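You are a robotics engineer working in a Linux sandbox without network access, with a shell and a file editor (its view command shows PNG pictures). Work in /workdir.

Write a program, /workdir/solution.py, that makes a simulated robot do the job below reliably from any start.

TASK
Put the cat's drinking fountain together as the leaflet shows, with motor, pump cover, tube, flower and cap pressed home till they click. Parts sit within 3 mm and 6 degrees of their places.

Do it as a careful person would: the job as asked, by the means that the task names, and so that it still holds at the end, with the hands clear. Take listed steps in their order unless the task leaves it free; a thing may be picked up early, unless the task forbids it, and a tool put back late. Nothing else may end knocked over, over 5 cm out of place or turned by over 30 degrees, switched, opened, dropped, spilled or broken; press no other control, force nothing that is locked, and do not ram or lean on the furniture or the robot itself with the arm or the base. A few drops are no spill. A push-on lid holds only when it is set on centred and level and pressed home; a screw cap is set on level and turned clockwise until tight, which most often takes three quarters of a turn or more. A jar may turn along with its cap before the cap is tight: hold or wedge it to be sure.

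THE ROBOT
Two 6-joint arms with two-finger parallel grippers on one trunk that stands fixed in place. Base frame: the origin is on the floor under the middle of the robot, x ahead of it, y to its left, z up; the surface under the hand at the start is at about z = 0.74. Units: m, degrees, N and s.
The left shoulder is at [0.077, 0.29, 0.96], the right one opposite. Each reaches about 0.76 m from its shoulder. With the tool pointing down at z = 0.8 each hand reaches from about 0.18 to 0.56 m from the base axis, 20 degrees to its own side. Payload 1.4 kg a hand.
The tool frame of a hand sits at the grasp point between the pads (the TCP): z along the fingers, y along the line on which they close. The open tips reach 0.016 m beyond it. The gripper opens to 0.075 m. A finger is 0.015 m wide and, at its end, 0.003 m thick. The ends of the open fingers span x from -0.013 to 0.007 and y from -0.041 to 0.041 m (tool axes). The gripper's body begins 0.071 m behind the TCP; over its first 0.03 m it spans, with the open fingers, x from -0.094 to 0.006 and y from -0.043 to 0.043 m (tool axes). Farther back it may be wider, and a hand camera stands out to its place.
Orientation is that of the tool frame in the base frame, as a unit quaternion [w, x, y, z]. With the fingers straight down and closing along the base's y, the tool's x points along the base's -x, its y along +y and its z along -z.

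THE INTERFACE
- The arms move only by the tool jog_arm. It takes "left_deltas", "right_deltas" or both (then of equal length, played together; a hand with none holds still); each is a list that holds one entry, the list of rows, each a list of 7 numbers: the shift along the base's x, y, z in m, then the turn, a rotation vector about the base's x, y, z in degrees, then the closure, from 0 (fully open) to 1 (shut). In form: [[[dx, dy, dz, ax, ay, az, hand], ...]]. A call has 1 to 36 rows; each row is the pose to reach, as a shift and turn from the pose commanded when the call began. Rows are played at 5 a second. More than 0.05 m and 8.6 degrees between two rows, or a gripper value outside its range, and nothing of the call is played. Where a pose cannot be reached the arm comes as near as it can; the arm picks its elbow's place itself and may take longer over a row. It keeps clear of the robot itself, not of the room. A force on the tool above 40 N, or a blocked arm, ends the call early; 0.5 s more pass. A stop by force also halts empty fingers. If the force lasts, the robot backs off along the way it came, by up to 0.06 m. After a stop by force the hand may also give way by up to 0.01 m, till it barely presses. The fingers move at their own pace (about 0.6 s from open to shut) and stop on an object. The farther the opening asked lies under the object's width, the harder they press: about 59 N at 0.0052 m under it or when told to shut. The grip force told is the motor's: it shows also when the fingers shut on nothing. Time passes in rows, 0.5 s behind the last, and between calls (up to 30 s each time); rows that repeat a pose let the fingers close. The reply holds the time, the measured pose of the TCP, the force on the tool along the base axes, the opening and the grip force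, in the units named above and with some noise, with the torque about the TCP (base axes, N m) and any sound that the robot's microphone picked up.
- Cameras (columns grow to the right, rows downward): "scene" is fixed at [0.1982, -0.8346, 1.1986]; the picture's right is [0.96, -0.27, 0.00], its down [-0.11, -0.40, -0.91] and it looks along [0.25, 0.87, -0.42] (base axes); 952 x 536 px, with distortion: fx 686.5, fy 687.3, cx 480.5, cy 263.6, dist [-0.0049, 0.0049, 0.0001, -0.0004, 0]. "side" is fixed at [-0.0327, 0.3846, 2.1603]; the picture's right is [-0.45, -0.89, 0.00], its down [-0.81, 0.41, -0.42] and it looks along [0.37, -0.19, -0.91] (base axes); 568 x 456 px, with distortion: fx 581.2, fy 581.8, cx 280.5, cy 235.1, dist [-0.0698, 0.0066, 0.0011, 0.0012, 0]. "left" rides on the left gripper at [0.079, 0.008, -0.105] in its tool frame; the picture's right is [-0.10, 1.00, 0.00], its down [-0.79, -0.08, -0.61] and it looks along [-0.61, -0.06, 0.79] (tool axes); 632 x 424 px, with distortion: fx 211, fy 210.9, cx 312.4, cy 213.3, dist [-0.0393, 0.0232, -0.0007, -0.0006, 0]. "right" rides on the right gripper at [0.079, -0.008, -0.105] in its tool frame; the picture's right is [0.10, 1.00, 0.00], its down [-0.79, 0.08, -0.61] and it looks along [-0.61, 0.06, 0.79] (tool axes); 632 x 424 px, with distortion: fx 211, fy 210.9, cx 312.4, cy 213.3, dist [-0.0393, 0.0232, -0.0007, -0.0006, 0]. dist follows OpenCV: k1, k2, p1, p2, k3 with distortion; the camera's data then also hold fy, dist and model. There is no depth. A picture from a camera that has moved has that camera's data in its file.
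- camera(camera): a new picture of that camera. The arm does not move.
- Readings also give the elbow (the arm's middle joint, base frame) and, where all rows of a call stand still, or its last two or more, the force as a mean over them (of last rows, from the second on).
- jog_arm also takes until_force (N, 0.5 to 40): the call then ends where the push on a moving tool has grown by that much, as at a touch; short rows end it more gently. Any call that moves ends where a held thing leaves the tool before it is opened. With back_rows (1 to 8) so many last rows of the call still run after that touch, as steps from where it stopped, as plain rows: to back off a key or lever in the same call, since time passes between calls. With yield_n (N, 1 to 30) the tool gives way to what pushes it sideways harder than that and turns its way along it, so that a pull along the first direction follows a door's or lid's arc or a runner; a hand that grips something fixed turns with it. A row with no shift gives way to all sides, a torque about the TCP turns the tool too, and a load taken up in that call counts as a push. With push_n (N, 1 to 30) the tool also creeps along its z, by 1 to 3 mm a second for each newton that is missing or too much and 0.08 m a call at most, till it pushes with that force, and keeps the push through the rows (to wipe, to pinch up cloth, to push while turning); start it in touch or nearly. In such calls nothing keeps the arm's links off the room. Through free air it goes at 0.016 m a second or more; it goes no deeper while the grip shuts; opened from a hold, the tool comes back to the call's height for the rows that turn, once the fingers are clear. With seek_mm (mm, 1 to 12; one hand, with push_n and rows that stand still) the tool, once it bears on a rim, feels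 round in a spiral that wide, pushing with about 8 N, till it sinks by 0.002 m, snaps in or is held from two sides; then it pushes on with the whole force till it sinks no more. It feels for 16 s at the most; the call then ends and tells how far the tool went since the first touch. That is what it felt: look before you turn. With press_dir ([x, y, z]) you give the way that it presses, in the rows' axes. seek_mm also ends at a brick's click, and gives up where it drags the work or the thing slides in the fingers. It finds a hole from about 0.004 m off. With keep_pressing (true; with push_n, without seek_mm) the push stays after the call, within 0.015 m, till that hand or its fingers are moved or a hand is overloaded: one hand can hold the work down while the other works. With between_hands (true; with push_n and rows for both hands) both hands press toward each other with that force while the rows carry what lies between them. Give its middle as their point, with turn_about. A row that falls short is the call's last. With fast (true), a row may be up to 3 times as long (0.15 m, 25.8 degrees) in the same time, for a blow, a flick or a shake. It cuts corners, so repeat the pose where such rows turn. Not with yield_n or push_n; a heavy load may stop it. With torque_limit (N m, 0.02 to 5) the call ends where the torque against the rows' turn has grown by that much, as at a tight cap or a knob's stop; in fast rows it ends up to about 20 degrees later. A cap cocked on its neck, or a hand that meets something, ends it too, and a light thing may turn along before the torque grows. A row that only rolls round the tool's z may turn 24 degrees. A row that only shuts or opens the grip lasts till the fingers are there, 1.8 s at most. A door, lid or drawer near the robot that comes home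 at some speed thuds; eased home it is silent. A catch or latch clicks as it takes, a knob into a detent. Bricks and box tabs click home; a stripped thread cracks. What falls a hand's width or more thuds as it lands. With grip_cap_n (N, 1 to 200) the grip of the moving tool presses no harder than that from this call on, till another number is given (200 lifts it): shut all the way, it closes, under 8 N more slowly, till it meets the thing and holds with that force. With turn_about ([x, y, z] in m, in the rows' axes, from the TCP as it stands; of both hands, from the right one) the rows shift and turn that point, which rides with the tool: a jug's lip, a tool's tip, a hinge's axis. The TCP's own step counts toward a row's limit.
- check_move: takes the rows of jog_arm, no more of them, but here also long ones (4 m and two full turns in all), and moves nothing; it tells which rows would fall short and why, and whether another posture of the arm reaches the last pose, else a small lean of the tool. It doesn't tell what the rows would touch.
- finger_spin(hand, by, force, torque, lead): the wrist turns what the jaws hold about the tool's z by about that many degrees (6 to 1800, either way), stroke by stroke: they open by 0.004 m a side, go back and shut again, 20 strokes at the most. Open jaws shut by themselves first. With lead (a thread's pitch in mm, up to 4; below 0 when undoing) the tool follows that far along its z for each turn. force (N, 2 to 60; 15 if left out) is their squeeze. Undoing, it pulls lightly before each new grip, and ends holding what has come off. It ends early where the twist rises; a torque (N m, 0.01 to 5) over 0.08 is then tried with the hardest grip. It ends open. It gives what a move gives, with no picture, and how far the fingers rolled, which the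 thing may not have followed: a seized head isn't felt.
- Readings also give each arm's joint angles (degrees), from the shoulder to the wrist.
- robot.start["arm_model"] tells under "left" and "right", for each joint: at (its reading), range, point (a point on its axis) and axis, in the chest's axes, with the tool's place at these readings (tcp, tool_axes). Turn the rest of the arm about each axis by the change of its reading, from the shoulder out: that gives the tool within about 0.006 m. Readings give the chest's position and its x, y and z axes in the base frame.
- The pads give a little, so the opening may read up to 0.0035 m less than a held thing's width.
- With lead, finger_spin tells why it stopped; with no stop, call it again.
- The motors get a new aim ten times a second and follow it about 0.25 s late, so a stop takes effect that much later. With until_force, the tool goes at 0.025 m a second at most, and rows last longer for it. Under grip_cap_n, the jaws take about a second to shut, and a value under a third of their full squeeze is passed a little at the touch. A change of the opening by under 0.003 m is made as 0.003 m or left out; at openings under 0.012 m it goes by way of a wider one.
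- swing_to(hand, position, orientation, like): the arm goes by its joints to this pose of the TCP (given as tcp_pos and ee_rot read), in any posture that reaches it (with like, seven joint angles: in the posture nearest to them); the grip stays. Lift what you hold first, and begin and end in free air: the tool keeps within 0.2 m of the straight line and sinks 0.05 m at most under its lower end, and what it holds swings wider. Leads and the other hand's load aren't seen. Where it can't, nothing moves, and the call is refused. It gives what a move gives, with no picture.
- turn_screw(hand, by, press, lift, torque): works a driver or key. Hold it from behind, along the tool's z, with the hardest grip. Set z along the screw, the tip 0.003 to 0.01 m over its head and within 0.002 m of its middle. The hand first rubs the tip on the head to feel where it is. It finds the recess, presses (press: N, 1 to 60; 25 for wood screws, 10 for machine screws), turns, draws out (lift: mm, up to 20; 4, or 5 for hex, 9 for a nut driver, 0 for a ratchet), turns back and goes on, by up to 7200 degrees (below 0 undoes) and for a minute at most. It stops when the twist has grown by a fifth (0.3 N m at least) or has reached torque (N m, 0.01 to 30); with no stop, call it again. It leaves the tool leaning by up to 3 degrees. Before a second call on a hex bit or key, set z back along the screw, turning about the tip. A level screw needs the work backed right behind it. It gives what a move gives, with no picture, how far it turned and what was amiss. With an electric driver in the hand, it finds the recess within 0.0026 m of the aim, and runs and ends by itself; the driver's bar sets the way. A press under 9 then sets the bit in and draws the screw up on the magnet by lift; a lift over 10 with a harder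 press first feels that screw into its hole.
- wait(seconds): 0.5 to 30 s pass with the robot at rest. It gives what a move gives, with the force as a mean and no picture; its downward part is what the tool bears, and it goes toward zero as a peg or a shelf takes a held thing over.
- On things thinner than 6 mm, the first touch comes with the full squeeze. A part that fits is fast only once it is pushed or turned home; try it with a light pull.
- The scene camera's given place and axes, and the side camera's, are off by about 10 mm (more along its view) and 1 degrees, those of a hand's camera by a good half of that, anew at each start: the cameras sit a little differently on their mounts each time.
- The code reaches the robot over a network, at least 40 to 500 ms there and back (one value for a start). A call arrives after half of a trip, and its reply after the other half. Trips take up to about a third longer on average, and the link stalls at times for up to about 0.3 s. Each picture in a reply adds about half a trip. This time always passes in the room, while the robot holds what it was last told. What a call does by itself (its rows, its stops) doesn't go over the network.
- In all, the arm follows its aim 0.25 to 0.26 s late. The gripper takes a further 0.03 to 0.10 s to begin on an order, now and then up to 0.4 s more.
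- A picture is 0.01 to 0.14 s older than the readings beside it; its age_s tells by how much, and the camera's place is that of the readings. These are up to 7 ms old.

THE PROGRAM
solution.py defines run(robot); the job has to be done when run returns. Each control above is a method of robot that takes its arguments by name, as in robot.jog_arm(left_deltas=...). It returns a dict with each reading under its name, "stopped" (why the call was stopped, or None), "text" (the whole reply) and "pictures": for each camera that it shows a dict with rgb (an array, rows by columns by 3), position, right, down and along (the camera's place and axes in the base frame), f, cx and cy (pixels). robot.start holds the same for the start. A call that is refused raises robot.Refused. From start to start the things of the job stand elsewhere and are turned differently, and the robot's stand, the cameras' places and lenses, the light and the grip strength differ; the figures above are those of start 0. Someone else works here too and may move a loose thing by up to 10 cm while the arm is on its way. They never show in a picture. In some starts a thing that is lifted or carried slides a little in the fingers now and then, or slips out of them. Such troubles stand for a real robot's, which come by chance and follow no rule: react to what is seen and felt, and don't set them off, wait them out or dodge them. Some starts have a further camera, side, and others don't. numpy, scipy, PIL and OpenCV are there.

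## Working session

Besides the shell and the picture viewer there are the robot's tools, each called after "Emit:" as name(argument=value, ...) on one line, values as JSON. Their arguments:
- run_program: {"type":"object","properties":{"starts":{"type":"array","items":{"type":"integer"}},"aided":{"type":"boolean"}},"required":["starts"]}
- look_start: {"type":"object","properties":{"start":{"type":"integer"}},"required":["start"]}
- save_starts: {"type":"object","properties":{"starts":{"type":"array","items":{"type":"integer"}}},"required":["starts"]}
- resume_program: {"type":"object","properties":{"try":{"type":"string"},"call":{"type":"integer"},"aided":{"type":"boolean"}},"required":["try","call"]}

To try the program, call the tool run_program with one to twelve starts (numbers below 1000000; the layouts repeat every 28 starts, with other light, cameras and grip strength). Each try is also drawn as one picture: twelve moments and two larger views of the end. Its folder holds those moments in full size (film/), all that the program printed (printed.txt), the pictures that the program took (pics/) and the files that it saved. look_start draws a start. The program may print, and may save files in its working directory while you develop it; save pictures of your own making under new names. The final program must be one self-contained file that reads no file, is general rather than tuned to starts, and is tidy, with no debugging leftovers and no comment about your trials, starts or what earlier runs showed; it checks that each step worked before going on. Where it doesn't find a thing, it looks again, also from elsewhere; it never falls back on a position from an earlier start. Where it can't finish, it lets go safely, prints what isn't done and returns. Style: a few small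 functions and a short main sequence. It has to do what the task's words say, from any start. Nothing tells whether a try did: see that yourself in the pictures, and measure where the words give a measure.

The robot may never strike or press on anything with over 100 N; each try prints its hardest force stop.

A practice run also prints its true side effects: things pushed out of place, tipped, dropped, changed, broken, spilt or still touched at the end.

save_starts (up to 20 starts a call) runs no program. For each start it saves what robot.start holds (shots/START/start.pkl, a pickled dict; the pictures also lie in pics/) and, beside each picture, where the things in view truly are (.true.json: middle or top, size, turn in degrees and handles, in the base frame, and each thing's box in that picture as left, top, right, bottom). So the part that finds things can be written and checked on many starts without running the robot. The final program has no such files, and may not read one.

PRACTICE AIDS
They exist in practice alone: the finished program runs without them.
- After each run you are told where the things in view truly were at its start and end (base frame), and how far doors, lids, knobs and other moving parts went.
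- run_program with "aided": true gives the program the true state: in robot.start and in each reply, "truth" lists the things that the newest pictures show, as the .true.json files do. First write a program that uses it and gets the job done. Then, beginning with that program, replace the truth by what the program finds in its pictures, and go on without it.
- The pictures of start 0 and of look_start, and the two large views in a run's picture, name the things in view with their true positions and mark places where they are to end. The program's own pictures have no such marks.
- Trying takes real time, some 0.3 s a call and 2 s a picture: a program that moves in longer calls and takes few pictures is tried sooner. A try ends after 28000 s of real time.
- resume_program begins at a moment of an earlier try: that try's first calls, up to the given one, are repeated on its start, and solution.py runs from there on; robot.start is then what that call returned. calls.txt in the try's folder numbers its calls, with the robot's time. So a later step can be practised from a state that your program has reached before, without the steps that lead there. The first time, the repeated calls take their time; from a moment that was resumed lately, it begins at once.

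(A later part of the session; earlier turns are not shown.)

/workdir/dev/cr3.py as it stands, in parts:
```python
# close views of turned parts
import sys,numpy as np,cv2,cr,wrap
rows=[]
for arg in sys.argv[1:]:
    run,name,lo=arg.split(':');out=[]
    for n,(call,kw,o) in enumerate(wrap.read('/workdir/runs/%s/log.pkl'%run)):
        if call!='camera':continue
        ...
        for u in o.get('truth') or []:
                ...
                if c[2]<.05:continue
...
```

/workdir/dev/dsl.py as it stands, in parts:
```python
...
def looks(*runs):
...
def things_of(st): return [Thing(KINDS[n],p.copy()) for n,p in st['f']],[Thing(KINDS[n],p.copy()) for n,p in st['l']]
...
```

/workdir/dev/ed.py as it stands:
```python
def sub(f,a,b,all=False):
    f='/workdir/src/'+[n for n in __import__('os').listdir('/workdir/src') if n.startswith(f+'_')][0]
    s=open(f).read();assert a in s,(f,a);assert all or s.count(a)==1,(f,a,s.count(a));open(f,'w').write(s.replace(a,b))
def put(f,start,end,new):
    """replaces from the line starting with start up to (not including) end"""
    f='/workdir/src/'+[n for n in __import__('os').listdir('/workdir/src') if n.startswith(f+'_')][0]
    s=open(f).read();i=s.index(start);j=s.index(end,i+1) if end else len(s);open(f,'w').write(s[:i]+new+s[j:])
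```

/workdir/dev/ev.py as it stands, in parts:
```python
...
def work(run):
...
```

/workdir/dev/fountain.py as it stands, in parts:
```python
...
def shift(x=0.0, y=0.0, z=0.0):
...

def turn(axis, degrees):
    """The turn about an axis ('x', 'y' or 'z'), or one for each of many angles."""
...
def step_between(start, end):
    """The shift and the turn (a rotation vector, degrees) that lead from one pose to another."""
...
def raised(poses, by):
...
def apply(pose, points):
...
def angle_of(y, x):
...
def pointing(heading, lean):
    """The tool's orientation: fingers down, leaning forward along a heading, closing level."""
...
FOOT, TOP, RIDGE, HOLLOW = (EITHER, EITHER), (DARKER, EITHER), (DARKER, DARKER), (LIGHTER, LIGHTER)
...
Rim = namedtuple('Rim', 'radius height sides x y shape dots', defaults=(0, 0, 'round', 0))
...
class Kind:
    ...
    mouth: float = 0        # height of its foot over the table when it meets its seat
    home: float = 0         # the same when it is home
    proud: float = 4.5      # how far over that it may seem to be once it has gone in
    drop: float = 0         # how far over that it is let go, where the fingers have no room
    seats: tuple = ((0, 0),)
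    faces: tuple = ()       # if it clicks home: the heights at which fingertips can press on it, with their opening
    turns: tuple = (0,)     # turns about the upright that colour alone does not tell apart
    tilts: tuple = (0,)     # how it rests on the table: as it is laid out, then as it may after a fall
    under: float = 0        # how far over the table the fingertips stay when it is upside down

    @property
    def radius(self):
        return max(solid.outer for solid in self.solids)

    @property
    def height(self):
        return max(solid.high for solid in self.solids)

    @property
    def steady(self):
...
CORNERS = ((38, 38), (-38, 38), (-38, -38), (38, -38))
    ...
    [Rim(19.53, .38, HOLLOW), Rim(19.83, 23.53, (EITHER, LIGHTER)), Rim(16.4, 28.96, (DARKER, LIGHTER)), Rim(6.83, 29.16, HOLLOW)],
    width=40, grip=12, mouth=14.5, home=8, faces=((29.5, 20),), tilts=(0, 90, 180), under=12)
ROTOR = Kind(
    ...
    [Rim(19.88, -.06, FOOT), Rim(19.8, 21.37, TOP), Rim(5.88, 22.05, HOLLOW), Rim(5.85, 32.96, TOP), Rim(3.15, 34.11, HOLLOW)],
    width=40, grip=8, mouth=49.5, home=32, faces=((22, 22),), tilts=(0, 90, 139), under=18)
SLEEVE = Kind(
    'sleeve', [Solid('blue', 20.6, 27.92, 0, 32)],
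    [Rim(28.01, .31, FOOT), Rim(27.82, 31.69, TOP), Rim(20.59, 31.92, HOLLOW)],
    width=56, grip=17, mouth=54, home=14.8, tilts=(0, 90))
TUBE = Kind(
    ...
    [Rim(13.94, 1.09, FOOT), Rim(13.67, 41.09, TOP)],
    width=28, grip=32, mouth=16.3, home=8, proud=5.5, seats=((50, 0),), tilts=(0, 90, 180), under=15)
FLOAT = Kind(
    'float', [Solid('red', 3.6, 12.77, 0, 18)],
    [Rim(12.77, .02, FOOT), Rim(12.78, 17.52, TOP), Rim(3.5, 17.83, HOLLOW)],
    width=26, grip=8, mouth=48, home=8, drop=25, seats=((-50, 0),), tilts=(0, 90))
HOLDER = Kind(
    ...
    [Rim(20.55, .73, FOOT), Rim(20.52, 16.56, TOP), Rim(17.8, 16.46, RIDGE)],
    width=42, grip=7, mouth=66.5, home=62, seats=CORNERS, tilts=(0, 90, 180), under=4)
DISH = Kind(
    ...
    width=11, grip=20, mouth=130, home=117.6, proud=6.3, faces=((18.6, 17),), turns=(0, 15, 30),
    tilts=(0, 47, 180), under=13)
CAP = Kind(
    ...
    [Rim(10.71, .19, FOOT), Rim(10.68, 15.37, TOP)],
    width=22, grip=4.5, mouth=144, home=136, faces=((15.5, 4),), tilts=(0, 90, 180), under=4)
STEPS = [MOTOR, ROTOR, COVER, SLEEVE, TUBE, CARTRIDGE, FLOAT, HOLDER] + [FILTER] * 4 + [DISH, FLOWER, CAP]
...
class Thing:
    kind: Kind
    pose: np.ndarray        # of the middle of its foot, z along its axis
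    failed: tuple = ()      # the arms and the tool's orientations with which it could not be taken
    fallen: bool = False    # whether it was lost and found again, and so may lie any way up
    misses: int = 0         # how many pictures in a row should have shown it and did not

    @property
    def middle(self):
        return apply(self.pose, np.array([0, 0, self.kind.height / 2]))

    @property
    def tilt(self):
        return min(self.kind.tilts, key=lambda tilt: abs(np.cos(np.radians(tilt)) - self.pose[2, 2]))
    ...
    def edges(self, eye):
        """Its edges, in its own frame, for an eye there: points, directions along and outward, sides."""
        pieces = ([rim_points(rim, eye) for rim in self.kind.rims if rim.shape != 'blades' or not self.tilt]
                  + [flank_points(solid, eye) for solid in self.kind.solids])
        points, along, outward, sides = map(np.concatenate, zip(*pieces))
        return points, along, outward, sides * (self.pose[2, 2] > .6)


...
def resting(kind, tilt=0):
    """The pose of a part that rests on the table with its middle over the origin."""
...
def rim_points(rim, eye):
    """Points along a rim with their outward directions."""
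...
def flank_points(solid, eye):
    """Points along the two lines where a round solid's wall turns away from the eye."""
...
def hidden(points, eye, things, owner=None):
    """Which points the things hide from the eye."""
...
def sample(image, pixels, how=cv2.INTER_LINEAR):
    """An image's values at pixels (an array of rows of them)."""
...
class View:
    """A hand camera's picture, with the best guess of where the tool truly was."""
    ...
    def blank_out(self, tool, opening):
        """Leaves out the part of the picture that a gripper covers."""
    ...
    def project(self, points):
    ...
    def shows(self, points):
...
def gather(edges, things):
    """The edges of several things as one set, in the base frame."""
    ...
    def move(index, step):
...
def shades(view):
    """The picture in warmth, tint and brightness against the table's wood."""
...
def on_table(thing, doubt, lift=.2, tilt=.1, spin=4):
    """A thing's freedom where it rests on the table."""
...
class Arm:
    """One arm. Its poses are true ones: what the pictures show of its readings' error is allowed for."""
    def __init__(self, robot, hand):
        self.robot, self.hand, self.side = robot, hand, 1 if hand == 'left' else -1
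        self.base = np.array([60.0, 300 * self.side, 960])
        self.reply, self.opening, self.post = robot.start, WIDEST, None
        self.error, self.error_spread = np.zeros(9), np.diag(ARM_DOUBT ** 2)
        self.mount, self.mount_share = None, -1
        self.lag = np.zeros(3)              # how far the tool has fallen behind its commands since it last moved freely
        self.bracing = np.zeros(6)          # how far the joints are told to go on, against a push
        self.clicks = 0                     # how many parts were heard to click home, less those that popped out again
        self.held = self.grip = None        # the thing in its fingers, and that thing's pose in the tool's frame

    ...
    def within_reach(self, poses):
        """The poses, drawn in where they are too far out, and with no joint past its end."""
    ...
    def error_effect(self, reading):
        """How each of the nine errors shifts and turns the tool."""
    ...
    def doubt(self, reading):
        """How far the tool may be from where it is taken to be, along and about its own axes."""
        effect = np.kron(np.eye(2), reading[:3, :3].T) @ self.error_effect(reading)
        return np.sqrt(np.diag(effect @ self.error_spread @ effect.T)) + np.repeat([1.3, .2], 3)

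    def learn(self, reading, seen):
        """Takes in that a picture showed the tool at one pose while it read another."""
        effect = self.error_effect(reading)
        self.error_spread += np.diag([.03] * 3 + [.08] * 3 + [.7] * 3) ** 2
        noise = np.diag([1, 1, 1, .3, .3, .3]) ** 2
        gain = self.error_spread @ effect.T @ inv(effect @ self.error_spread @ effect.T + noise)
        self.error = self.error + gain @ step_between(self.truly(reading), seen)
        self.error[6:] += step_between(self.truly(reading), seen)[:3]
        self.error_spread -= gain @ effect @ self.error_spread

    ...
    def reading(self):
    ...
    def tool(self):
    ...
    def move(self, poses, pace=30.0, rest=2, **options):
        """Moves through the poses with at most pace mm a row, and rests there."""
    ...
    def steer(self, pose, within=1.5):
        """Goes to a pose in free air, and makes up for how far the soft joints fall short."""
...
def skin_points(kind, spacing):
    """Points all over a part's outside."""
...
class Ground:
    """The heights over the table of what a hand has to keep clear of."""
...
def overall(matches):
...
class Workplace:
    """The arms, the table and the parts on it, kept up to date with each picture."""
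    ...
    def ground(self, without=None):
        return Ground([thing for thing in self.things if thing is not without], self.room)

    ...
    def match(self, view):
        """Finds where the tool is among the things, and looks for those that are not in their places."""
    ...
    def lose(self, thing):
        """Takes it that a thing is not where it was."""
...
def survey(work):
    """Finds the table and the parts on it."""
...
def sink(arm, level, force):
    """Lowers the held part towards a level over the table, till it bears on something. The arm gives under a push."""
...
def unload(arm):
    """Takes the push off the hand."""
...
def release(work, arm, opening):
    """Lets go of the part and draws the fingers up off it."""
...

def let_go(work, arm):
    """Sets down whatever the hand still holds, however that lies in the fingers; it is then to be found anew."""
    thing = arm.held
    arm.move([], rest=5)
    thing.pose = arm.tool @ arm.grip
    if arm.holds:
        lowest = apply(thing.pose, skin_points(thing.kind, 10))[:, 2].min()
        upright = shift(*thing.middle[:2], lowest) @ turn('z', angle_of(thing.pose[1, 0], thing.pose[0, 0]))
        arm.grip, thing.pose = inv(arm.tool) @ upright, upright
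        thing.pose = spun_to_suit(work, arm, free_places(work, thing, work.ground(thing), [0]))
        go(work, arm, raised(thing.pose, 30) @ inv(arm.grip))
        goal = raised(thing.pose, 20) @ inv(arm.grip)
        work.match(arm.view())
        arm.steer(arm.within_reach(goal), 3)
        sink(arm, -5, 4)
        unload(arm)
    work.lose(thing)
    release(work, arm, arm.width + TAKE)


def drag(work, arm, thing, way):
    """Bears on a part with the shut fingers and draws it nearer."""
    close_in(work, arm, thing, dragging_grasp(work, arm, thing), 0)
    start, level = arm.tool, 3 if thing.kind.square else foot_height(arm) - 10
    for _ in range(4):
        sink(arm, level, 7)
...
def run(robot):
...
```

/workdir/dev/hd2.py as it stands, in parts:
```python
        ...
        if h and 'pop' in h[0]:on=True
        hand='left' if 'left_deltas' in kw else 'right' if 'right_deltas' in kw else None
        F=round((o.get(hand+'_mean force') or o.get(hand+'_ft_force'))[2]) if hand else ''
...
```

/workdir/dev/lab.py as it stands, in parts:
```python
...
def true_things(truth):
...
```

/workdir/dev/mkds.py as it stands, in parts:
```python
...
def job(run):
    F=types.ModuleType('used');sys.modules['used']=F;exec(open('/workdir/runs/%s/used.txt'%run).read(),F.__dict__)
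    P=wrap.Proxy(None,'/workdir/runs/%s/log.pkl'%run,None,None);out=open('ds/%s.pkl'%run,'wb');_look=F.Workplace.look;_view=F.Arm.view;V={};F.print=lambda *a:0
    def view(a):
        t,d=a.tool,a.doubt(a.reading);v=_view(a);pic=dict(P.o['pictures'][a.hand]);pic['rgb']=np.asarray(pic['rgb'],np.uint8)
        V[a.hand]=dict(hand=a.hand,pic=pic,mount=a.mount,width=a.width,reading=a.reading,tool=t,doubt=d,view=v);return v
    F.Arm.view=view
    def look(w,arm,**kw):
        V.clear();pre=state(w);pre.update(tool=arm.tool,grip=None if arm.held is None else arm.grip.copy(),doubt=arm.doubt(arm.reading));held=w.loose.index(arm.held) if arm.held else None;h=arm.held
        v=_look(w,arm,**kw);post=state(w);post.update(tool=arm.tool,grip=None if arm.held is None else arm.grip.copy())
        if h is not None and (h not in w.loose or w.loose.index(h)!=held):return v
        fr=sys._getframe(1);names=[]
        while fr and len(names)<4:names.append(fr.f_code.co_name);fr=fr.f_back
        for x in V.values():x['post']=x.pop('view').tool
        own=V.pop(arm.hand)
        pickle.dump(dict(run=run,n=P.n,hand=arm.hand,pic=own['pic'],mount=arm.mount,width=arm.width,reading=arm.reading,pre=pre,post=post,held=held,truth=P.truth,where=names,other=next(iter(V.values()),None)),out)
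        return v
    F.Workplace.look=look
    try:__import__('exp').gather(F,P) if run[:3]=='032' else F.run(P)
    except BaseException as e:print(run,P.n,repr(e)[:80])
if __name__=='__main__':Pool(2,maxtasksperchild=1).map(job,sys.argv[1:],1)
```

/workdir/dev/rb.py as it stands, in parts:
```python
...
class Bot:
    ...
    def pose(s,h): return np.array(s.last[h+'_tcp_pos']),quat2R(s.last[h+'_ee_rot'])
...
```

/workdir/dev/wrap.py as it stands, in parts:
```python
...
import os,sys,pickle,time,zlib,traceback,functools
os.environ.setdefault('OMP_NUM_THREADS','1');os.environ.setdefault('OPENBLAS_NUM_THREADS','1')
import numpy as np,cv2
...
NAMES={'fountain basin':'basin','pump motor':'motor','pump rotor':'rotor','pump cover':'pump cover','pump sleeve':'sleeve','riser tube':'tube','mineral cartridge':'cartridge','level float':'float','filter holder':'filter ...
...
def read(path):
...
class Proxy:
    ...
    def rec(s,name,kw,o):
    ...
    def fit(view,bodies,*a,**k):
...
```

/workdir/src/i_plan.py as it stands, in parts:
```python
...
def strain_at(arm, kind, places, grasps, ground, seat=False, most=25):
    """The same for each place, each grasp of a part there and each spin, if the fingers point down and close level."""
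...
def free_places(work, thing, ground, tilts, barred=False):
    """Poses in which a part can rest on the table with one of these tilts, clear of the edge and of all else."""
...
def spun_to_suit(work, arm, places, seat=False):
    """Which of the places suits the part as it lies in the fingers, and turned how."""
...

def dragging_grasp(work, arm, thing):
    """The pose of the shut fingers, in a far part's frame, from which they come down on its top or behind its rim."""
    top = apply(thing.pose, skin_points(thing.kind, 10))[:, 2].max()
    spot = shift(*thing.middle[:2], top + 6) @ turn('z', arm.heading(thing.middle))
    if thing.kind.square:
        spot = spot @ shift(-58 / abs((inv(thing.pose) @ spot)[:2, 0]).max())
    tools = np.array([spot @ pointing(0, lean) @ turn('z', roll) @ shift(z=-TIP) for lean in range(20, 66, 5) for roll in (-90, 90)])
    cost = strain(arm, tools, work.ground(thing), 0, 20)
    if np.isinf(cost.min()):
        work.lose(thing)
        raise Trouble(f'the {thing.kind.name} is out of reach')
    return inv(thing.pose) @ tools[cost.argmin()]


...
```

```bash
cd /workdir/dev; cat > m1.py <<'E'
# how far the tool was off after it tipped, by a fit against the true things
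from dsl import *
last={}
for e in looks(*sys.argv[1:]):
    key=e['run'],e['hand'];up=e['reading'][2,:3]
    tipped=np.degrees(np.arccos(min(1,up@last.get(key,up))));last[key]=up
    if tipped<28:continue
    f,l=things_of(e['pre']);held=None if e['held'] is None else l[e['held']]
    T=[t for t in true_things(e['truth']) if t.pose[2,2]>.99 and t.pose[2,3]<743 and t.kind is not ROTOR and t.kind is not FLOWER and norm(t.middle-e['pre']['tool'][:3,3])<420]
    mine=[t for t in f+l if t is not held and any(u.kind is t.kind and norm(u.middle-t.middle)<14 for u in T)]
    if not mine:continue
    res=[]
    for k,(a,b) in enumerate([(0,0),(2,.5),(4,1),(5,2)]):
        v=View(e['pic'],e['pre']['tool'].copy(),e['mount'],e['width']);ts=[Thing(t.kind,t.pose.copy()) for t in mine];sc=ts+([Thing(held.kind,v.tool@e['pre']['grip'])] if held else [])
        m=overall(fit(v,[on_table(t,2.5,spin=1.5) for t in ts],sc,e['pre']['doubt']+np.repeat([a,b],3)));res.append('%d/%2.0f'%(m.count,100*m.share))
        if k==2:st=step_between(e['pre']['tool'],v.tool)
    print(e['run'][-2:],e['n'],'tipped %.0f eye %.0f'%(tipped,v.eye[2]-TABLE),'doubt',e['pre']['doubt'],*res,st)
E
timeout 570 python m1.py 032_ | cut -c1-170
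```

```text
45 39 tipped 73 eye 87 doubt [2.3 2.1 2.3 0.4 0.4 0.4] 1110/85 1110/85 1110/85 1110/85 [-2.7  3.7 -0.4  0.1  0.  -0.1]
45 65 tipped 40 eye 163 doubt [2.1 2.  2.  0.3 0.3 0.3] 874/90 874/90 874/90 874/90 [-0.8  0.5  0.   0.1  0.1 -0. ]
45 89 tipped 29 eye 199 doubt [2.1 2.  2.1 0.4 0.3 0.3] 488/86 488/86 488/86 488/86 [ 1.5 -1.6 -0.2  0.1 -0.  -0.1]
45 98 tipped 70 eye 81 doubt [2.3 2.3 2.2 0.4 0.3 0.3] 561/74 561/75 561/75 561/75 [-2.9  2.7 -2.4  0.7  0.   0.6]
45 135 tipped 78 eye 111 doubt [2.3 2.2 2.3 0.4 0.3 0.4] 330/90 330/90 330/90 330/91 [-3.2  2.8 -2.1 -0.6  0.6 -0.4]
45 161 tipped 42 eye 192 doubt [2.  2.  2.  0.3 0.3 0.3] 1126/86 1126/86 1126/86 1126/86 [-0.6  1.5  0.5  0.1  0.   0.1]
45 194 tipped 68 eye 80 doubt [2.2 2.2 2.1 0.4 0.3 0.4] 42/99 44/99 44/99 44/99 [-1.6 -1.6 -0.1 -0.5  0.5 -0.2]
45 220 tipped 80 eye 195 doubt [2.5 2.2 2.1 0.4 0.3 0.3] 990/88 1013/88 1013/88 1013/89 [ 1.4  0.2  0.7  0.3 -1.  -0.2]
45 230 tipped 78 eye 95 doubt [2.4 2.4 2.4 0.4 0.4 0.3] 856/84 856/84 856/84 856/84 [-3.  -1.  -2.3 -0.8  0.1  0.2]
45 257 tipped 29 eye 79 doubt [2.5 2.8 2.4 0.4 0.3 0.3] 814/88 814/88 814/88 814/88 [ 0.8  1.  -0.5  0.8 -0.5 -0.1]
45 267 tipped 76 eye 207 doubt [2.1 2.1 2.2 0.4 0.4 0.4] 302/81 302/81 302/80 302/81 [ 2.6 -3.2  2.   0.2  0.4  0.1]
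45 295 tipped 62 eye 189 doubt [2.1 2.1 2.  0.4 0.3 0.3] 469/91 469/91 469/92 469/91 [ 3.3 -2.  -1.4  0.3 -0.5  0.4]
45 304 tipped 50 eye 124 doubt [2.4 2.3 2.2 0.4 0.3 0.3] 1106/82 1099/83 1099/82 1099/83 [-0.5 -4.4 -1.3 -1.  -0.1 -0.4]
45 340 tipped 61 eye 124 doubt [2.5 2.4 2.2 0.4 0.4 0.3] 463/87 463/86 463/86 463/86 [-1.9  0.4 -1.4  0.6  0.1  0.3]
45 368 tipped 59 eye 209 doubt [2.2 2.1 2.  0.4 0.3 0.4] 550/85 550/85 550/85 550/85 [ 2.7  0.   2.7  0.  -0.3 -0.1]
45 380 tipped 78 eye 69 doubt [2.4 2.7 2.3 0.4 0.3 0.4] 1155/31 1100/58 1100/58 1100/58 [-1.5 -4.7 -9.8 -1.  -0.4  0.4]
45 425 tipped 74 eye 203 doubt [2.2 2.2 2.2 0.4 0.4 0.4] 222/92 222/93 222/94 222/93 [ 1.5 -1.5 -0.8 -0.3 -0.4 -0.2]
46 38 tipped 78 eye 76 doubt [2.3 2.1 2.2 0.4 0.3 0.4] 638/77 642/77 642/77 642/77 [-3.6  0.8 -3.6  0.6  0.   0.1]
46 64 tipped 36 eye 154 doubt [2.1 2.  2.  0.3 0.3 0.3] 639/91 639/91 639/91 639/91 [ 1.1  1.6  0.7  0.  -0.2  0.1]
46 79 tipped 48 eye 201 doubt [2.5 2.6 2.1 0.4 0.3 0.4] 865/82 865/82 865/82 865/82 [ 5.8 -3.5 -1.4 -1.  -0.5  0.3]
46 92 tipped 79 eye 101 doubt [2.5 2.7 2.3 0.4 0.4 0.4] 575/86 584/86 584/86 584/86 [-3.1  5.5  2.   0.1 -0.3  0.3]
46 118 tipped 33 eye 156 doubt [2.1 2.  2.  0.3 0.3 0.3] 610/91 610/90 610/90 610/90 [-0.6  1.  -0.4 -0.  -0.4  0. ]
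46 150 tipped 37 eye 204 doubt [2.  2.  2.2 0.4 0.3 0.4] 725/86 725/87 725/86 725/86 [ 3.2 -0.8  1.5 -0.1 -0.5 -0.1]
46 161 tipped 70 eye 81 doubt [2.4 3.  2.2 0.4 0.3 0.4] 1070/32 1048/72 1048/73 1048/72 [  1.1  -5.8 -13.   -1.9   0.1   0.4]
46 206 tipped 79 eye 218 doubt [2.2 2.1 2.3 0.4 0.3 0.4] 737/89 737/89 737/89 737/89 [ 2.   2.2 -0.3 -0.2  0.  -0.5]
46 247 tipped 49 eye 131 doubt [2.2 2.  2.1 0.4 0.3 0.3] 1302/74 1302/74 1302/74 1302/74 [-2.9  1.1 -2.9  0.   0.1  0.2]
46 285 tipped 60 eye 96 doubt [2.4 2.2 2.4 0.4 0.4 0.4] 0/ 0 0/ 0 0/ 0 0/ 0 [ 0.  0.  0.  0. -0.  0.]
46 330 tipped 60 eye 207 doubt [2.  2.1 2.1 0.4 0.3 0.4] 681/85 681/84 681/84 681/84 [ 0.2 -0.7 -0.5 -0.3 -0.2 -0.3]
46 340 tipped 78 eye 85 doubt [2.3 2.  2.2 0.4 0.4 0.4] 1184/74 1184/74 1184/74 1184/74 [-3.6  1.6 -1.7  0.1  0.3  0. ]
46 378 tipped 78 eye 215 doubt [2.1 2.1 2.2 0.4 0.3 0.4] 18/78 18/94 16/88 16/88 [ 1.5  0.8  1.9 -0.3 -0.4  0.4]
47 40 tipped 77 eye 94 doubt [2.3 2.4 2.2 0.4 0.3 0.4] 948/65 992/61 992/62 992/61 [-4.9 -3.8 -6.1 -1.1 -0.5  0.7]
47 77 tipped 67 eye 204 doubt [2.2 2.1 2.1 0.4 0.3 0.4] 606/91 606/91 606/91 606/91 [ 0.1  1.7  0.2  0.2 -0.3  0.1]
47 115 tipped 80 eye 80 doubt [2.4 2.7 2.5 0.4 0.4 0.4] 554/80 552/87 552/90 552/88 [-1.2  0.6 -8.3  1.4 -0.2 -0.5]
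47 144 tipped 81 eye 219 doubt [2.1 2.1 2.1 0.3 0.3 0.4] 569/93 569/94 569/94 569/94 [ 2.   1.5 -1.6 -0.1 -0.7 -0.1]
47 154 tipped 73 eye 98 doubt [2.2 2.1 2.1 0.4 0.4 0.3] 862/74 862/75 862/75 862/75 [-4.9  1.6 -1.   0.7  0.1  0.8]
47 181 tipped 83 eye 204 doubt [2.3 2.4 2.3 0.3 0.3 0.4] 340/79 345/82 366/78 369/80 [ 0.5 -3.   7.8 -0.4  0.8 -0.1]
47 194 tipped 82 eye 82 doubt [2.3 2.3 2.2 0.4 0.3 0.3] 627/73 635/75 635/82 635/75 [-0.8  2.5 -6.3  1.   0.   0.1]
47 223 tipped 61 eye 210 doubt [2.1 2.1 2.1 0.3 0.3 0.3] 639/89 639/89 639/89 639/89 [ 2.4  1.  -0.1  0.1 -0.2 -0. ]
47 233 tipped 44 eye 140 doubt [2.2 2.1 2.1 0.4 0.3 0.3] 1029/89 1032/88 1032/89 1032/88 [-4.9 -1.3 -0.8 -0.4  0.   0.4]
47 260 tipped 88 eye 194 doubt [2.2 2.1 2.2 0.4 0.3 0.4] 775/83 775/83 775/83 775/83 [ 1.8 -0.9 -2.4 -0.7 -1.2  0.5]
47 270 tipped 79 eye 103 doubt [2.5 2.4 2.2 0.4 0.3 0.3] 1058/88 1058/87 1058/87 1058/87 [-4.5 -1.   3.4 -0.5  0.  -0.3]
47 307 tipped 50 eye 222 doubt [2.2 2.2 2.2 0.4 0.3 0.4] 566/86 566/87 566/88 566/88 [ 4.  -0.5 -1.9  0.4 -0.7  0. ]
47 334 tipped 68 eye 223 doubt [2.1 2.1 2.  0.4 0.3 0.3] 1572/87 1572/86 1572/86 1572/86 [ 0.5  2.3  0.2  0.1 -0.7 -0.1]
47 343 tipped 59 eye 114 doubt [2.2 2.1 2.1 0.4 0.4 0.3] 1225/85 1225/85 1225/85 1225/85 [-3.2 -2.  -0.4  0.   0.4 -0.3]
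47 371 tipped 64 eye 108 doubt [2.1 2.2 2.2 0.4 0.3 0.4] 806/79 806/79 806/79 806/79 [-1.8 -0.4 -3.8 -0.5  0.   0.5]
47 381 tipped 75 eye 224 doubt [2.1 2.1 2.2 0.4 0.4 0.4] 260/93 265/92 265/91 265/90 [ 4.1  3.1  3.3  0.1 -0.3 -0.3]
47 408 tipped 71 eye 197 doubt [2.1 2.1 2.1 0.4 0.3 0.4] 952/92 952/92 952/93 952/93 [ 1.5  0.1 -0.1 -0.  -0.4  0.1]
47 417 tipped 80 eye 103 doubt [2.3 2.4 2.3 0.4 0.4 0.4] 524/84 524/85 524/85 524/85 [-1.  -1.9 -1.3 -0.7  0.2 -0.2]
47 443 tipped 75 eye 71 doubt [2.2 2.2 2.2 0.4 0.3 0.4] 783/78 781/79 781/78 781/79 [-2.6 -0.  -5.   0.1 -0.1 -0.4]
47 455 tipped 77 eye 211 doubt [2.3 2.1 2.2 0.4 0.4 0.4] 246/86 244/86 244/87 244/87 [ 2.7  1.8 -2.8  0.2 -0.1 -0.3]
57 39 tipped 78 eye 90 doubt [2.3 2.3 2.3 0.4 0.4 0.4] 317/83 317/83 317/83 317/84 [-0.8  1.9 -2.5  0.8 -0.2  0.2]
57 65 tipped 39 eye 158 doubt [2.1 2.  2.  0.3 0.3 0.3] 364/90 364/90 364/90 364/90 [ 1.2  0.4 -0.2  0.1 -0.   0. ]
57 89 tipped 33 eye 199 doubt [2.1 2.1 2.1 0.4 0.3 0.4] 403/95 403/96 403/96 403/95 [ 3.7  0.5 -0.5  0.2 -0.4  0. ]
57 98 tipped 69 eye 91 doubt [2.3 2.2 2.2 0.4 0.3 0.3] 447/87 447/87 447/87 447/87 [-2.8  1.9 -2.2  0.2  0.4  0.1]
57 137 tipped 75 eye 206 doubt [2.2 2.1 2.2 0.4 0.3 0.4] 1329/87 1332/87 1332/86 1332/87 [ 3.  -2.6  0.9  0.1 -0.5  0.2]
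57 164 tipped 57 eye 135 doubt [2.  2.1 2.1 0.4 0.3 0.4] 1249/83 1249/83 1249/83 1249/83 [-2.   2.2 -1.   0.2  0.2  0.2]
57 178 tipped 69 eye 208 doubt [2.2 2.1 2.2 0.4 0.3 0.4] 1031/91 1031/92 1031/92 1031/91 [ 0.2 -2.8  1.2 -0.3 -0.  -0.5]
57 205 tipped 83 eye 122 doubt [2.1 2.1 2.1 0.4 0.3 0.3] 1306/90 1306/90 1306/89 1306/90 [-2.6  1.2 -2.8  0.4 -0.2  0. ]
57 215 tipped 75 eye 213 doubt [2.1 2.2 2.2 0.4 0.3 0.4] 1193/92 1211/92 1211/92 1211/92 [ 1.3 -2.3  2.5 -0.5 -0.4  0.1]
57 253 tipped 40 eye 141 doubt [2.2 2.3 2.1 0.3 0.3 0.3] 143/73 143/72 143/71 143/72 [-0.2 -2.8  1.5 -0.3  0.  -0.4]
57 279 tipped 80 eye 202 doubt [2.2 2.3 2.1 0.4 0.3 0.4] 884/91 884/90 884/91 884/91 [ 2.7 -1.6  0.2 -0.5 -0.3  0.7]
57 289 tipped 78 eye 103 doubt [2.3 2.4 2.3 0.4 0.4 0.3] 922/88 921/88 921/88 921/88 [-0.6 -1.3 -5.2 -1.6 -0.3  0.1]
57 318 tipped 33 eye 110 doubt [2.5 2.5 2.3 0.3 0.3 0.4] 812/91 858/91 858/91 858/91 [ 0.2  2.5  4.2  0.5 -0.6 -0.3]
57 328 tipped 49 eye 213 doubt [2.2 2.1 2.2 0.4 0.3 0.4] 698/91 698/92 698/93 698/93 [ 1.4 -2.1  0.2 -0.1 -0.9  0.1]
57 354 tipped 39 eye 181 doubt [2.1 2.1 2.1 0.3 0.3 0.3] 1185/92 1185/92 1185/92 1185/92 [ 0.2 -2.5 -0.1  0.1 -0.  -0.1]
57 365 tipped 59 eye 107 doubt [2.2 2.1 2.2 0.4 0.4 0.4] 1414/86 1414/86 1414/86 1414/86 [-2.   1.3 -1.2 -0.   0.2  0.2]
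```

```bash
cd /workdir/dev; cat > /tmp/e.py <<'E'
from ed import *
sub('e','''        self.mount, self.mount_share = None, -1
''','''        self.upward = self.reading[2, :3]   # which way was up, in the tool's axes, when a picture last placed it
        self.mount, self.mount_share = None, -1
''')
sub('e','''        return np.sqrt(np.diag(effect @ self.error_spread @ effect.T)) + np.repeat([1.3, .2], 3)
''','''        tipped = max(np.degrees(norm(reading[2, :3] - self.upward)) - 20, 0)
        return np.sqrt(np.diag(effect @ self.error_spread @ effect.T)) + np.repeat([1.3 + .06 * tipped, .2 + .016 * tipped], 3)
''')
sub('e','''        effect = self.error_effect(reading)
        self.error_spread +=''','''        effect, self.upward = self.error_effect(reading), reading[2, :3]
        self.error_spread +=''')
sub('h','''        return Ground([thing for thing in self.things if thing is not without], self.room)''','''        return Ground([thing for thing in self.things + self.lost if thing is not without], self.room)''')
put('j','def let_go','def drag','''def let_go(work, arm):
    """Sets down whatever the hand still holds, however that lies in the fingers; it is then to be found anew."""
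    thing = arm.held
    arm.move([], rest=5)
    thing.pose, grip = arm.tool @ arm.grip, arm.grip
    if arm.holds:
        places = free_places(work, thing, work.ground(thing), [0])
        for tool in (arm.tool, pointing(0, 10)):
            pose = tool @ grip
            arm.grip = inv(tool) @ shift(*Thing(thing.kind, pose).middle[:2], apply(pose, skin_points(thing.kind, 10))[:, 2].min())
            arm.grip = arm.grip @ turn('z', angle_of(pose[1, 0], pose[0, 0]))
            if np.isfinite(strain_at(arm, thing.kind, places, inv(arm.grip)[None], work.ground(thing)).min()):
                break
        thing.pose = spun_to_suit(work, arm, places)
        go(work, arm, raised(thing.pose, 30) @ inv(arm.grip))
        goal = raised(thing.pose, 20) @ inv(arm.grip)
        work.match(arm.view())
        arm.steer(arm.within_reach(goal), 3)
        sink(arm, -5, 4)
        unload(arm)
    work.lose(thing)
    release(work, arm, arm.width + TAKE)


''')
E
PYTHONPATH=.:$PYTHONPATH python /tmp/e.py; sed -i 's#0\[23\]\*#032*#' tl.py; python tl.py; python cr3.py 032_start45:bubbler:170 032_start57:bubbler:80 032_start47:motor:170 032_start47:cover:100 032_start57:cover:80 032_start47:rotor:60
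```

```text
032_start45 {('cap', 90): 13, ('cap', 180): 123, ('motor', 90): 12, ('motor', 180): 91, ('cover', 140): 79, ('filter', 80): 1, ('filter', 90): 67, ('spout', 50): 1, ('rotor', 70): 43, ('cartridge', 90): 31, ('float', 90): 19}
032_start46 {('cap', 90): 106, ('motor', 90): 14, ('motor', 160): 1, ('motor', 180): 67, ('filter', 90): 54, ('rotor', 70): 27, ('cartridge', 90): 11, ('spout', 50): 11}
032_start47 {('cap', 90): 8, ('cap', 180): 140, ('motor', 90): 8, ('motor', 180): 116, ('cover', 90): 8, ('cover', 140): 92, ('filter', 90): 80, ('spout', 50): 1, ('rotor', 70): 56, ('cartridge', 90): 44, ('sleeve', 90): 32, ('float', 180): 19}
032_start57 {('cap', 90): 12, ('cap', 180): 25, ('motor', 90): 9}
```

View /workdir/v/a.png

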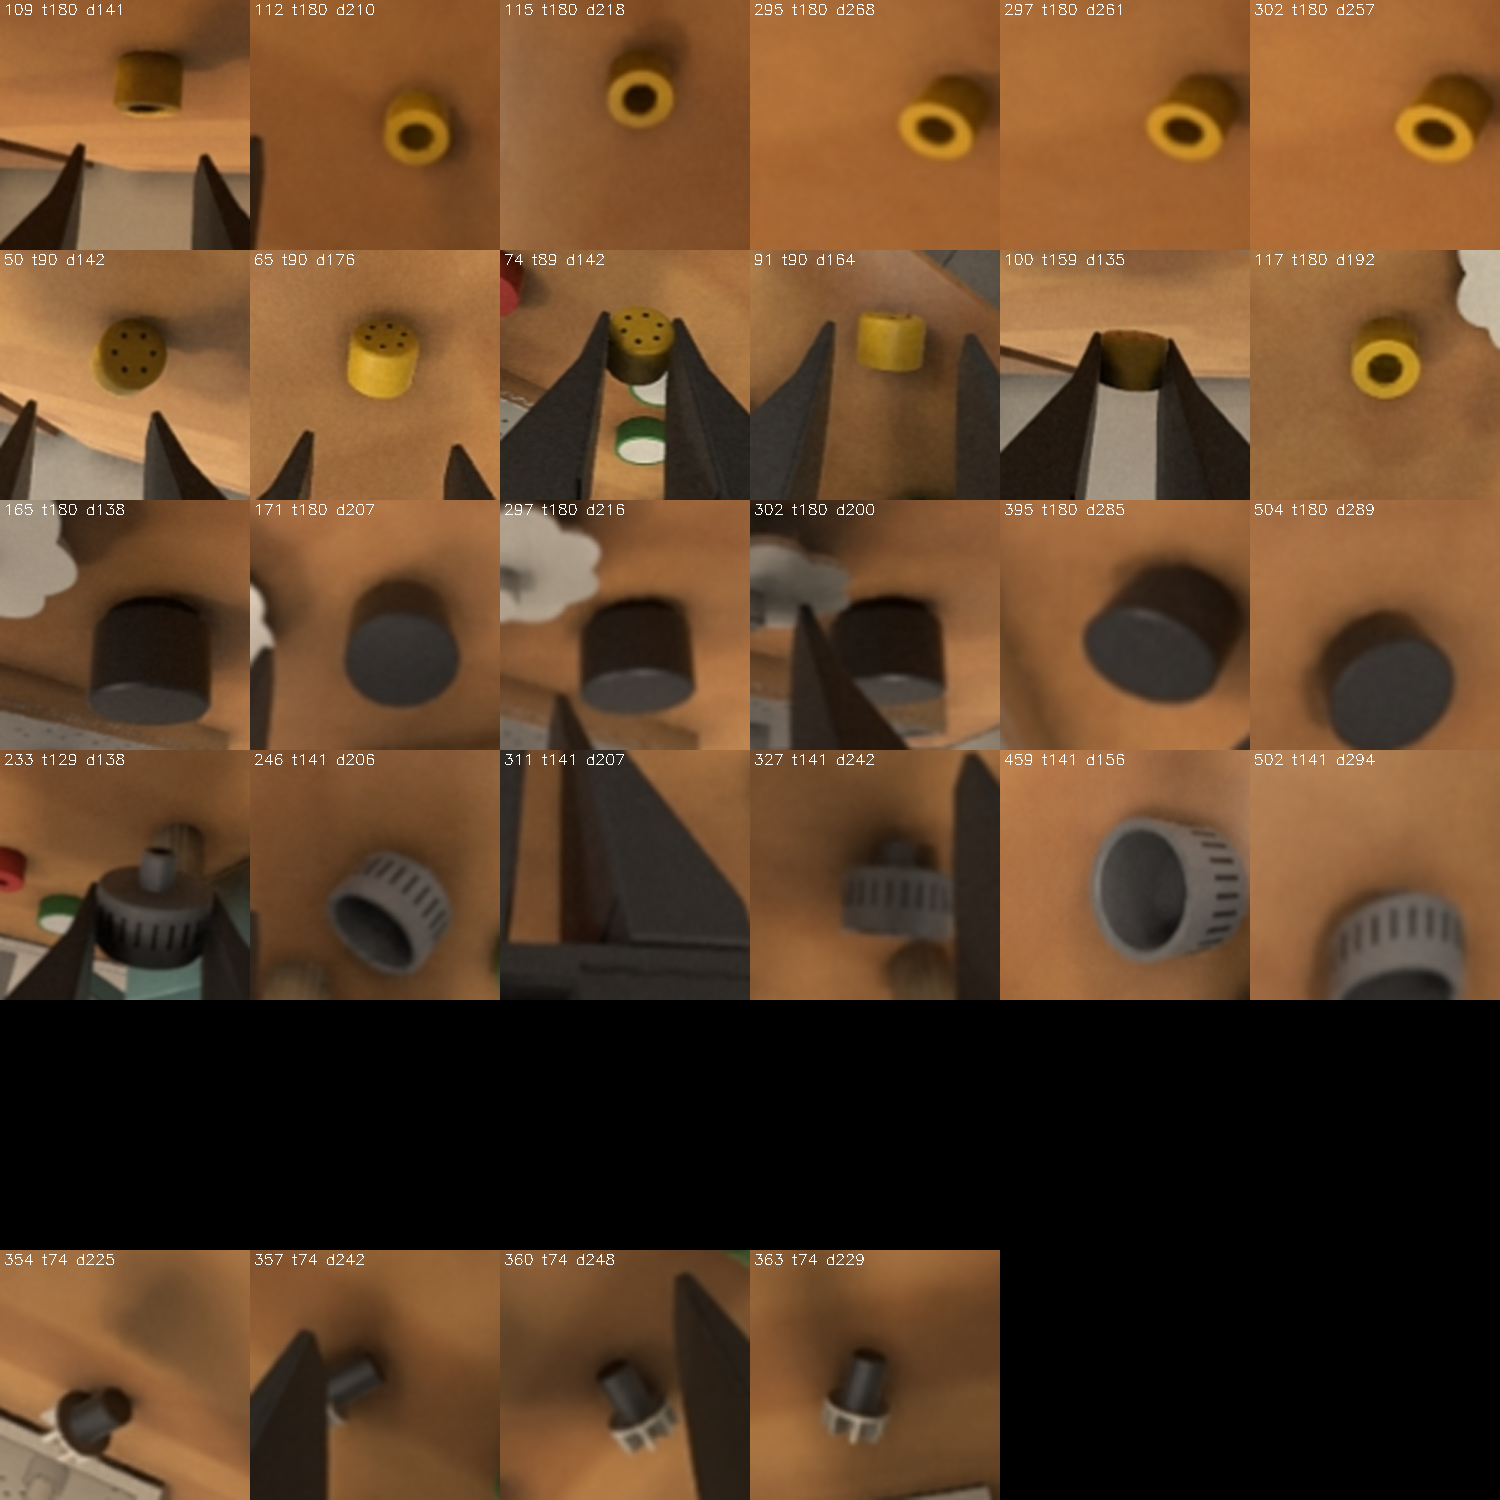

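```bash
cd /workdir/dev; cat > mkfd.py <<'E'
# replays runs and stores every matched view with the truth: fd/RUN.pkl
import sys,os,types,pickle
os.environ.setdefault('OMP_NUM_THREADS','1');os.environ.setdefault('OPENBLAS_NUM_THREADS','1')
import numpy as np,wrap
from multiprocessing import Pool
def job(run):
    F=types.ModuleType('used');sys.modules['used']=F;exec(open('/workdir/runs/%s/used.txt'%run).read(),F.__dict__)
    P=wrap.Proxy(None,'/workdir/runs/%s/log.pkl'%run,None,None);out=open('fd/%s.pkl'%run,'wb');_view=F.Arm.view;_m=F.Workplace.match;F.print=lambda *a:0
    def view(a):
        v=_view(a);pic=dict(P.o['pictures'][a.hand]);pic['rgb']=np.asarray(pic['rgb'],np.uint8);v.rec=dict(run=run,n=P.n,hand=a.hand,pic=pic,width=a.width,truth=P.o.get('truth') or [],held=a.held and a.held.kind.name);return v
    def match(w,v):
        _m(w,v)
        if v.rec['held'] is None:pickle.dump(dict(v.rec,mount=v.mount,tool=v.tool,seen=len(w.seen)),out)
    F.Arm.view=view;F.Workplace.match=match
    try:
        if run[:3] in('032',):__import__('exp').gather(F,P)
        else:F.run(P)
    except BaseException as e:print(run,P.n,repr(e)[:80])
def raw(run):
    # runs whose script is gone: poses from the readings, anchored later by the truth
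    import fountain as F
    P=wrap.Proxy(None,'/workdir/runs/%s/log.pkl'%run,None,None);w=F.Workplace(P);F.survey(w);out=open('fd/%s.pkl'%run,'wb')
    for name,kw,o in P.old:
        P.n+=1
        if name=='jog_arm':
            a=w.arms['right_deltas' in kw];a.reply=o
        if name=='camera':
            a=w.arms[kw['camera']=='right'];pic=dict(o['pictures'][a.hand]);pic['rgb']=np.asarray(pic['rgb'],np.uint8)
            v=F.View(pic,a.tool,a.mount);v.blank_out(a.tool,a.width);v.arm,v.reading=a,a.reading;tr=o.get('truth') or []
            for t in list(w.loose):
                if not any(wrap.NAMES.get(u['name'])==t.kind.name and u['tilt']<3+93*(t.kind is F.TUBE) and np.linalg.norm(1000*np.array(u['centre'])-t.middle)<14 for u in tr):w.loose.remove(t)
            w.match(v)
            pickle.dump(dict(run=run,n=P.n,hand=a.hand,pic=pic,width=a.width,truth=tr,held=None,mount=a.mount,tool=v.tool,seen=len(w.seen)),out)
def any_(run):(raw if run[:3]=='030' else job)(run)
if __name__=='__main__':os.makedirs('fd',exist_ok=True);Pool(2,maxtasksperchild=1).map(any_,sys.argv[1:],1)
E
python -c "import lab"; timeout 575 python mkfd.py 032_start45 032_start46 032_start47 032_start57 030_start74 030_start75 030_start81 030_start63 029_start79 028_start58 027_start55; ls -la fd; python - <<'E'
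import wrap
for i,e in enumerate(wrap.read('fd/032_start47.pkl')):
    if i==70:print([u for u in e['truth'] if u['tilt']>40])
E
```

```text
upset cap something has been moved
upset rotor no way to tip
upset sleeve the left hand met something
032_start46 384 Trouble('the sleeve lies badly in the fingers')
upset rotor the left hand met something
032_start57 371 Trouble('the rotor lies badly in the fingers')
total 923528
drwxr-xr-x 2 agent agent      4096 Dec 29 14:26 .
drwxr-xr-x 5 agent agent      4096 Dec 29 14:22 ..
-rw-r--r-- 1 agent agent 122669581 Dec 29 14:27 027_start55.pkl
-rw-r--r-- 1 agent agent 117020226 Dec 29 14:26 028_start58.pkl
-rw-r--r-- 1 agent agent 127487281 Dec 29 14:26 029_start79.pkl
-rw-r--r-- 1 agent agent  72544242 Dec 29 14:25 030_start63.pkl
-rw-r--r-- 1 agent agent  79091207 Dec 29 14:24 030_start74.pkl
-rw-r--r-- 1 agent agent  75055910 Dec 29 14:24 030_start75.pkl
-rw-r--r-- 1 agent agent  42773783 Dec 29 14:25 030_start81.pkl
-rw-r--r-- 1 agent agent  80702804 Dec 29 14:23 032_start45.pkl
-rw-r--r-- 1 agent agent  71825234 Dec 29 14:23 032_start46.pkl
-rw-r--r-- 1 agent agent  87966290 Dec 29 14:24 032_start47.pkl
-rw-r--r-- 1 agent agent  68514717 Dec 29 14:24 032_start57.pkl
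[{'name': 'carbon filter', 'centre': [0.537, 0.319, 0.76], 'size': [0.042, 0.042, 0.017], 'yaw': -91.0, 'tilt': 90, 'foot_top_z': [0.732, 0.789]}, {'name': 'pump motor', 'centre': [0.471, -0.273, 0.755], 'size': [0.04, 0.04, 0.03], 'yaw': -107.0, 'tilt': 180, 'foot_top_z': [0.74, 0.77]}, {'name': 'pump cover', 'centre': [0.371, -0.082, 0.756], 'size': [0.04, 0.04, 0.034], 'yaw': -59.0, 'tilt': 141, 'foot_top_z': [0.729, 0.784]}, {'name': 'riser tube', 'centre': [0.382, 0.503, 0.752], 'size': [0.028, 0.028, 0.076], 'yaw': -115.0, 'tilt': 94, 'foot_top_z': [0.735, 0.768]}, {'name': 'bubbler cap', 'centre': [0.314, 0.247, 0.748], 'size': [0.022, 0.022, 0.016], 'yaw': 167.0, 'tilt': 180, 'foot_top_z': [0.74, 0.756]}]
```

```bash
cd /workdir/dev; cat > /tmp/e.py <<'E'
from ed import *
sub('b','''    under: float = 0        # how far over the table the fingertips stay when it is upside down
''','''    under: float = 0        # how far over the table the fingertips stay when it is upside down
    underside: tuple = ()   # rims that show only after a fall
    mark: tuple = ()        # what tells its ends apart: the height of one, and the radii of a dark and a plain ring on it
''')
sub('b','''    fallen: bool = False    # whether it was lost and found again, and so may lie any way up
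''','''    doubtful: bool = False  # whether it may lie another way up than it is taken to
''')
sub('b',"tilts=(0, 90, 180), under=12)","tilts=(0, 90, 180), under=12, mark=(30, 4, 12))")
sub('b',"tilts=(0, 90, 139), under=18)","tilts=(0, 90, 141), under=18,\n    underside=(Rim(16.9, 0, FOOT),))")
sub('b',"tilts=(0, 90, 180), under=15)","tilts=(0, 90, 180), under=15,\n    mark=(42, 7.5, 11.5))")
sub('b',"seats=CORNERS, tilts=(0, 90, 180), under=4)","seats=CORNERS, tilts=(0, 90, 180), under=4, mark=(16.6, 19.3, 10))")
sub('b',"    tilts=(0, 47, 180), under=13)","    tilts=(0, 47, 180), under=13, underside=(Rim(13.24, 0, FOOT), Rim(9.2, 0, FOOT), Rim(27.98, 15, FOOT, shape='petals')))")
sub('b',"faces=((15.5, 4),), tilts=(0, 90, 180), under=4)","faces=((15.5, 4),), tilts=(0, 90, 180), under=4,\n    underside=(Rim(5.5, 0, FOOT),), mark=(0, 3, 8.3))")
sub('b',"width=56, grip=17, mouth=54, home=14.8, tilts=(0, 90))","width=56, grip=17, mouth=54, home=14.8, tilts=(0, 90), underside=(Rim(20.6, 0, FOOT),))")
sub('b',"seats=((-50, 0),), tilts=(0, 90))","seats=((-50, 0),), tilts=(0, 90), underside=(Rim(3.5, 0, FOOT),))")
sub('b','''        pieces = ([rim_points(rim, eye) for rim in self.kind.rims if rim.shape != 'blades' or not self.tilt]
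                  + [flank_points(solid, eye) for solid in self.kind.solids])
''','''        rims = [rim for rim in self.kind.rims if rim.shape != 'blades'] + [*self.kind.underside] if self.tilt else self.kind.rims
        pieces = [rim_points(rim, eye) for rim in rims] + [flank_points(solid, eye) for solid in self.kind.solids]
''')
E
PYTHONPATH=.:$PYTHONPATH python /tmp/e.py
cat > fdl.py <<'E'
from lab import *
import wrap
def cases(runs=(),near=330,upright=12):
    """(entry, view, kind, truth, known things) for resting small parts that a view shows"""
    rng=np.random.default_rng(0)
    for f in sorted(glob.glob('fd/*.pkl')):
        if runs and not any(r in f for r in runs):continue
        last={}
        for e in wrap.read(f):
            v=None
            for u in e['truth']:
                k=NAMES.get(u['name'])
                if k is None or k.square:continue
                c=1000*np.array(u['centre']);tilt=u['tilt']
                if k in(SLEEVE,FLOAT) and tilt>170:tilt=0
                t=min(k.tilts,key=lambda t:abs(t-tilt))
                if abs(t-tilt)>3 or abs(Thing(k,resting(k,t)).middle[2]-c[2])>2:continue
                eye=apply(e['tool'],e['mount'][:3,3]);d=norm(eye-c)
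                if d>near or d<120 or (eye-c)[2]/d<.62:continue
                key=k,t,tuple((c//20).astype(int))
                if key in last and norm(last[key]-eye)<25:continue
                if t==k.tilts[0] and rng.integers(upright):continue
                v=v or View(e['pic'],e['tool'].copy(),e['mount'],e['width'])
                ring=c+apply(turn('z',np.arange(0,360,30)),np.array([[k.radius+3,0,0]]))[:,0]
                if v.shows(ring).mean()<.9:continue
                others=[o for o in true_things([x for x in e['truth'] if x is not u and x['tilt']<3])]
                if hidden(np.r_[ring,c[None]],v.eye,others).any():continue
                last[key]=eye
                yield e,v,k,t,c,d
E
cat > g5.py <<'E'
# all guesses with their raw measures
from fdl import *
from multiprocessing import Pool
def ends(view,thing):
    k=thing.kind
    if not k.mark:return 0,1,False
    height,dark,plain=k.mark;eye=apply(inv(thing.pose),view.eye);end=k.height*(eye[2]>k.height/2)
    facing=max(abs(eye[2]-k.height/2)-k.height/2,0)/norm(eye)
    rings=apply(thing.pose@turn('z',np.arange(0,360,7.5)),np.array([[dark,0,end],[plain,0,end]]))
    red=sample(view.rgb[...,0],view.project(rings))
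    return facing,(np.quantile(red[:,0],.2)+3)/(np.median(red[:,1])+3),abs(end-height)<1
def job(run):
    out=[];rng=np.random.default_rng(1)
    for e,v,k,t,c,d in cases([run],300):
        spot=c[:2]+rng.normal(0,4,2);H=[];image=shades(v)
        for tilt in k.tilts:
            for h in range(0,360,15) if 0<tilt<180 else k.turns:
                th=Thing(k,shift(*spot)@turn('z',h)@resting(k,tilt))
                fit(v,[on_table(th,5,1,1,8)],[th]);m=fit(v,[on_table(th,2,3,2,8)],[th],search=False)[th]
                H.append((tilt,th.pose,m.count,m.share,*ends(v,th)))
        out.append(dict(run=run,n=e['n'],kind=k.name,tilt=t,c=c,d=d,H=H,eye=v.eye))
    return out
if __name__=='__main__':
    R=sum(Pool(2).map(job,[f[3:-4] for f in sorted(glob.glob('fd/*.pkl'))],1),[]);pickle.dump(R,open('g5.pkl','wb'));print(len(R))
E
time timeout 575 python g5.py
```

```text
357
real	1m29.270s
user	2m33.638s
sys	0m0.597s
```

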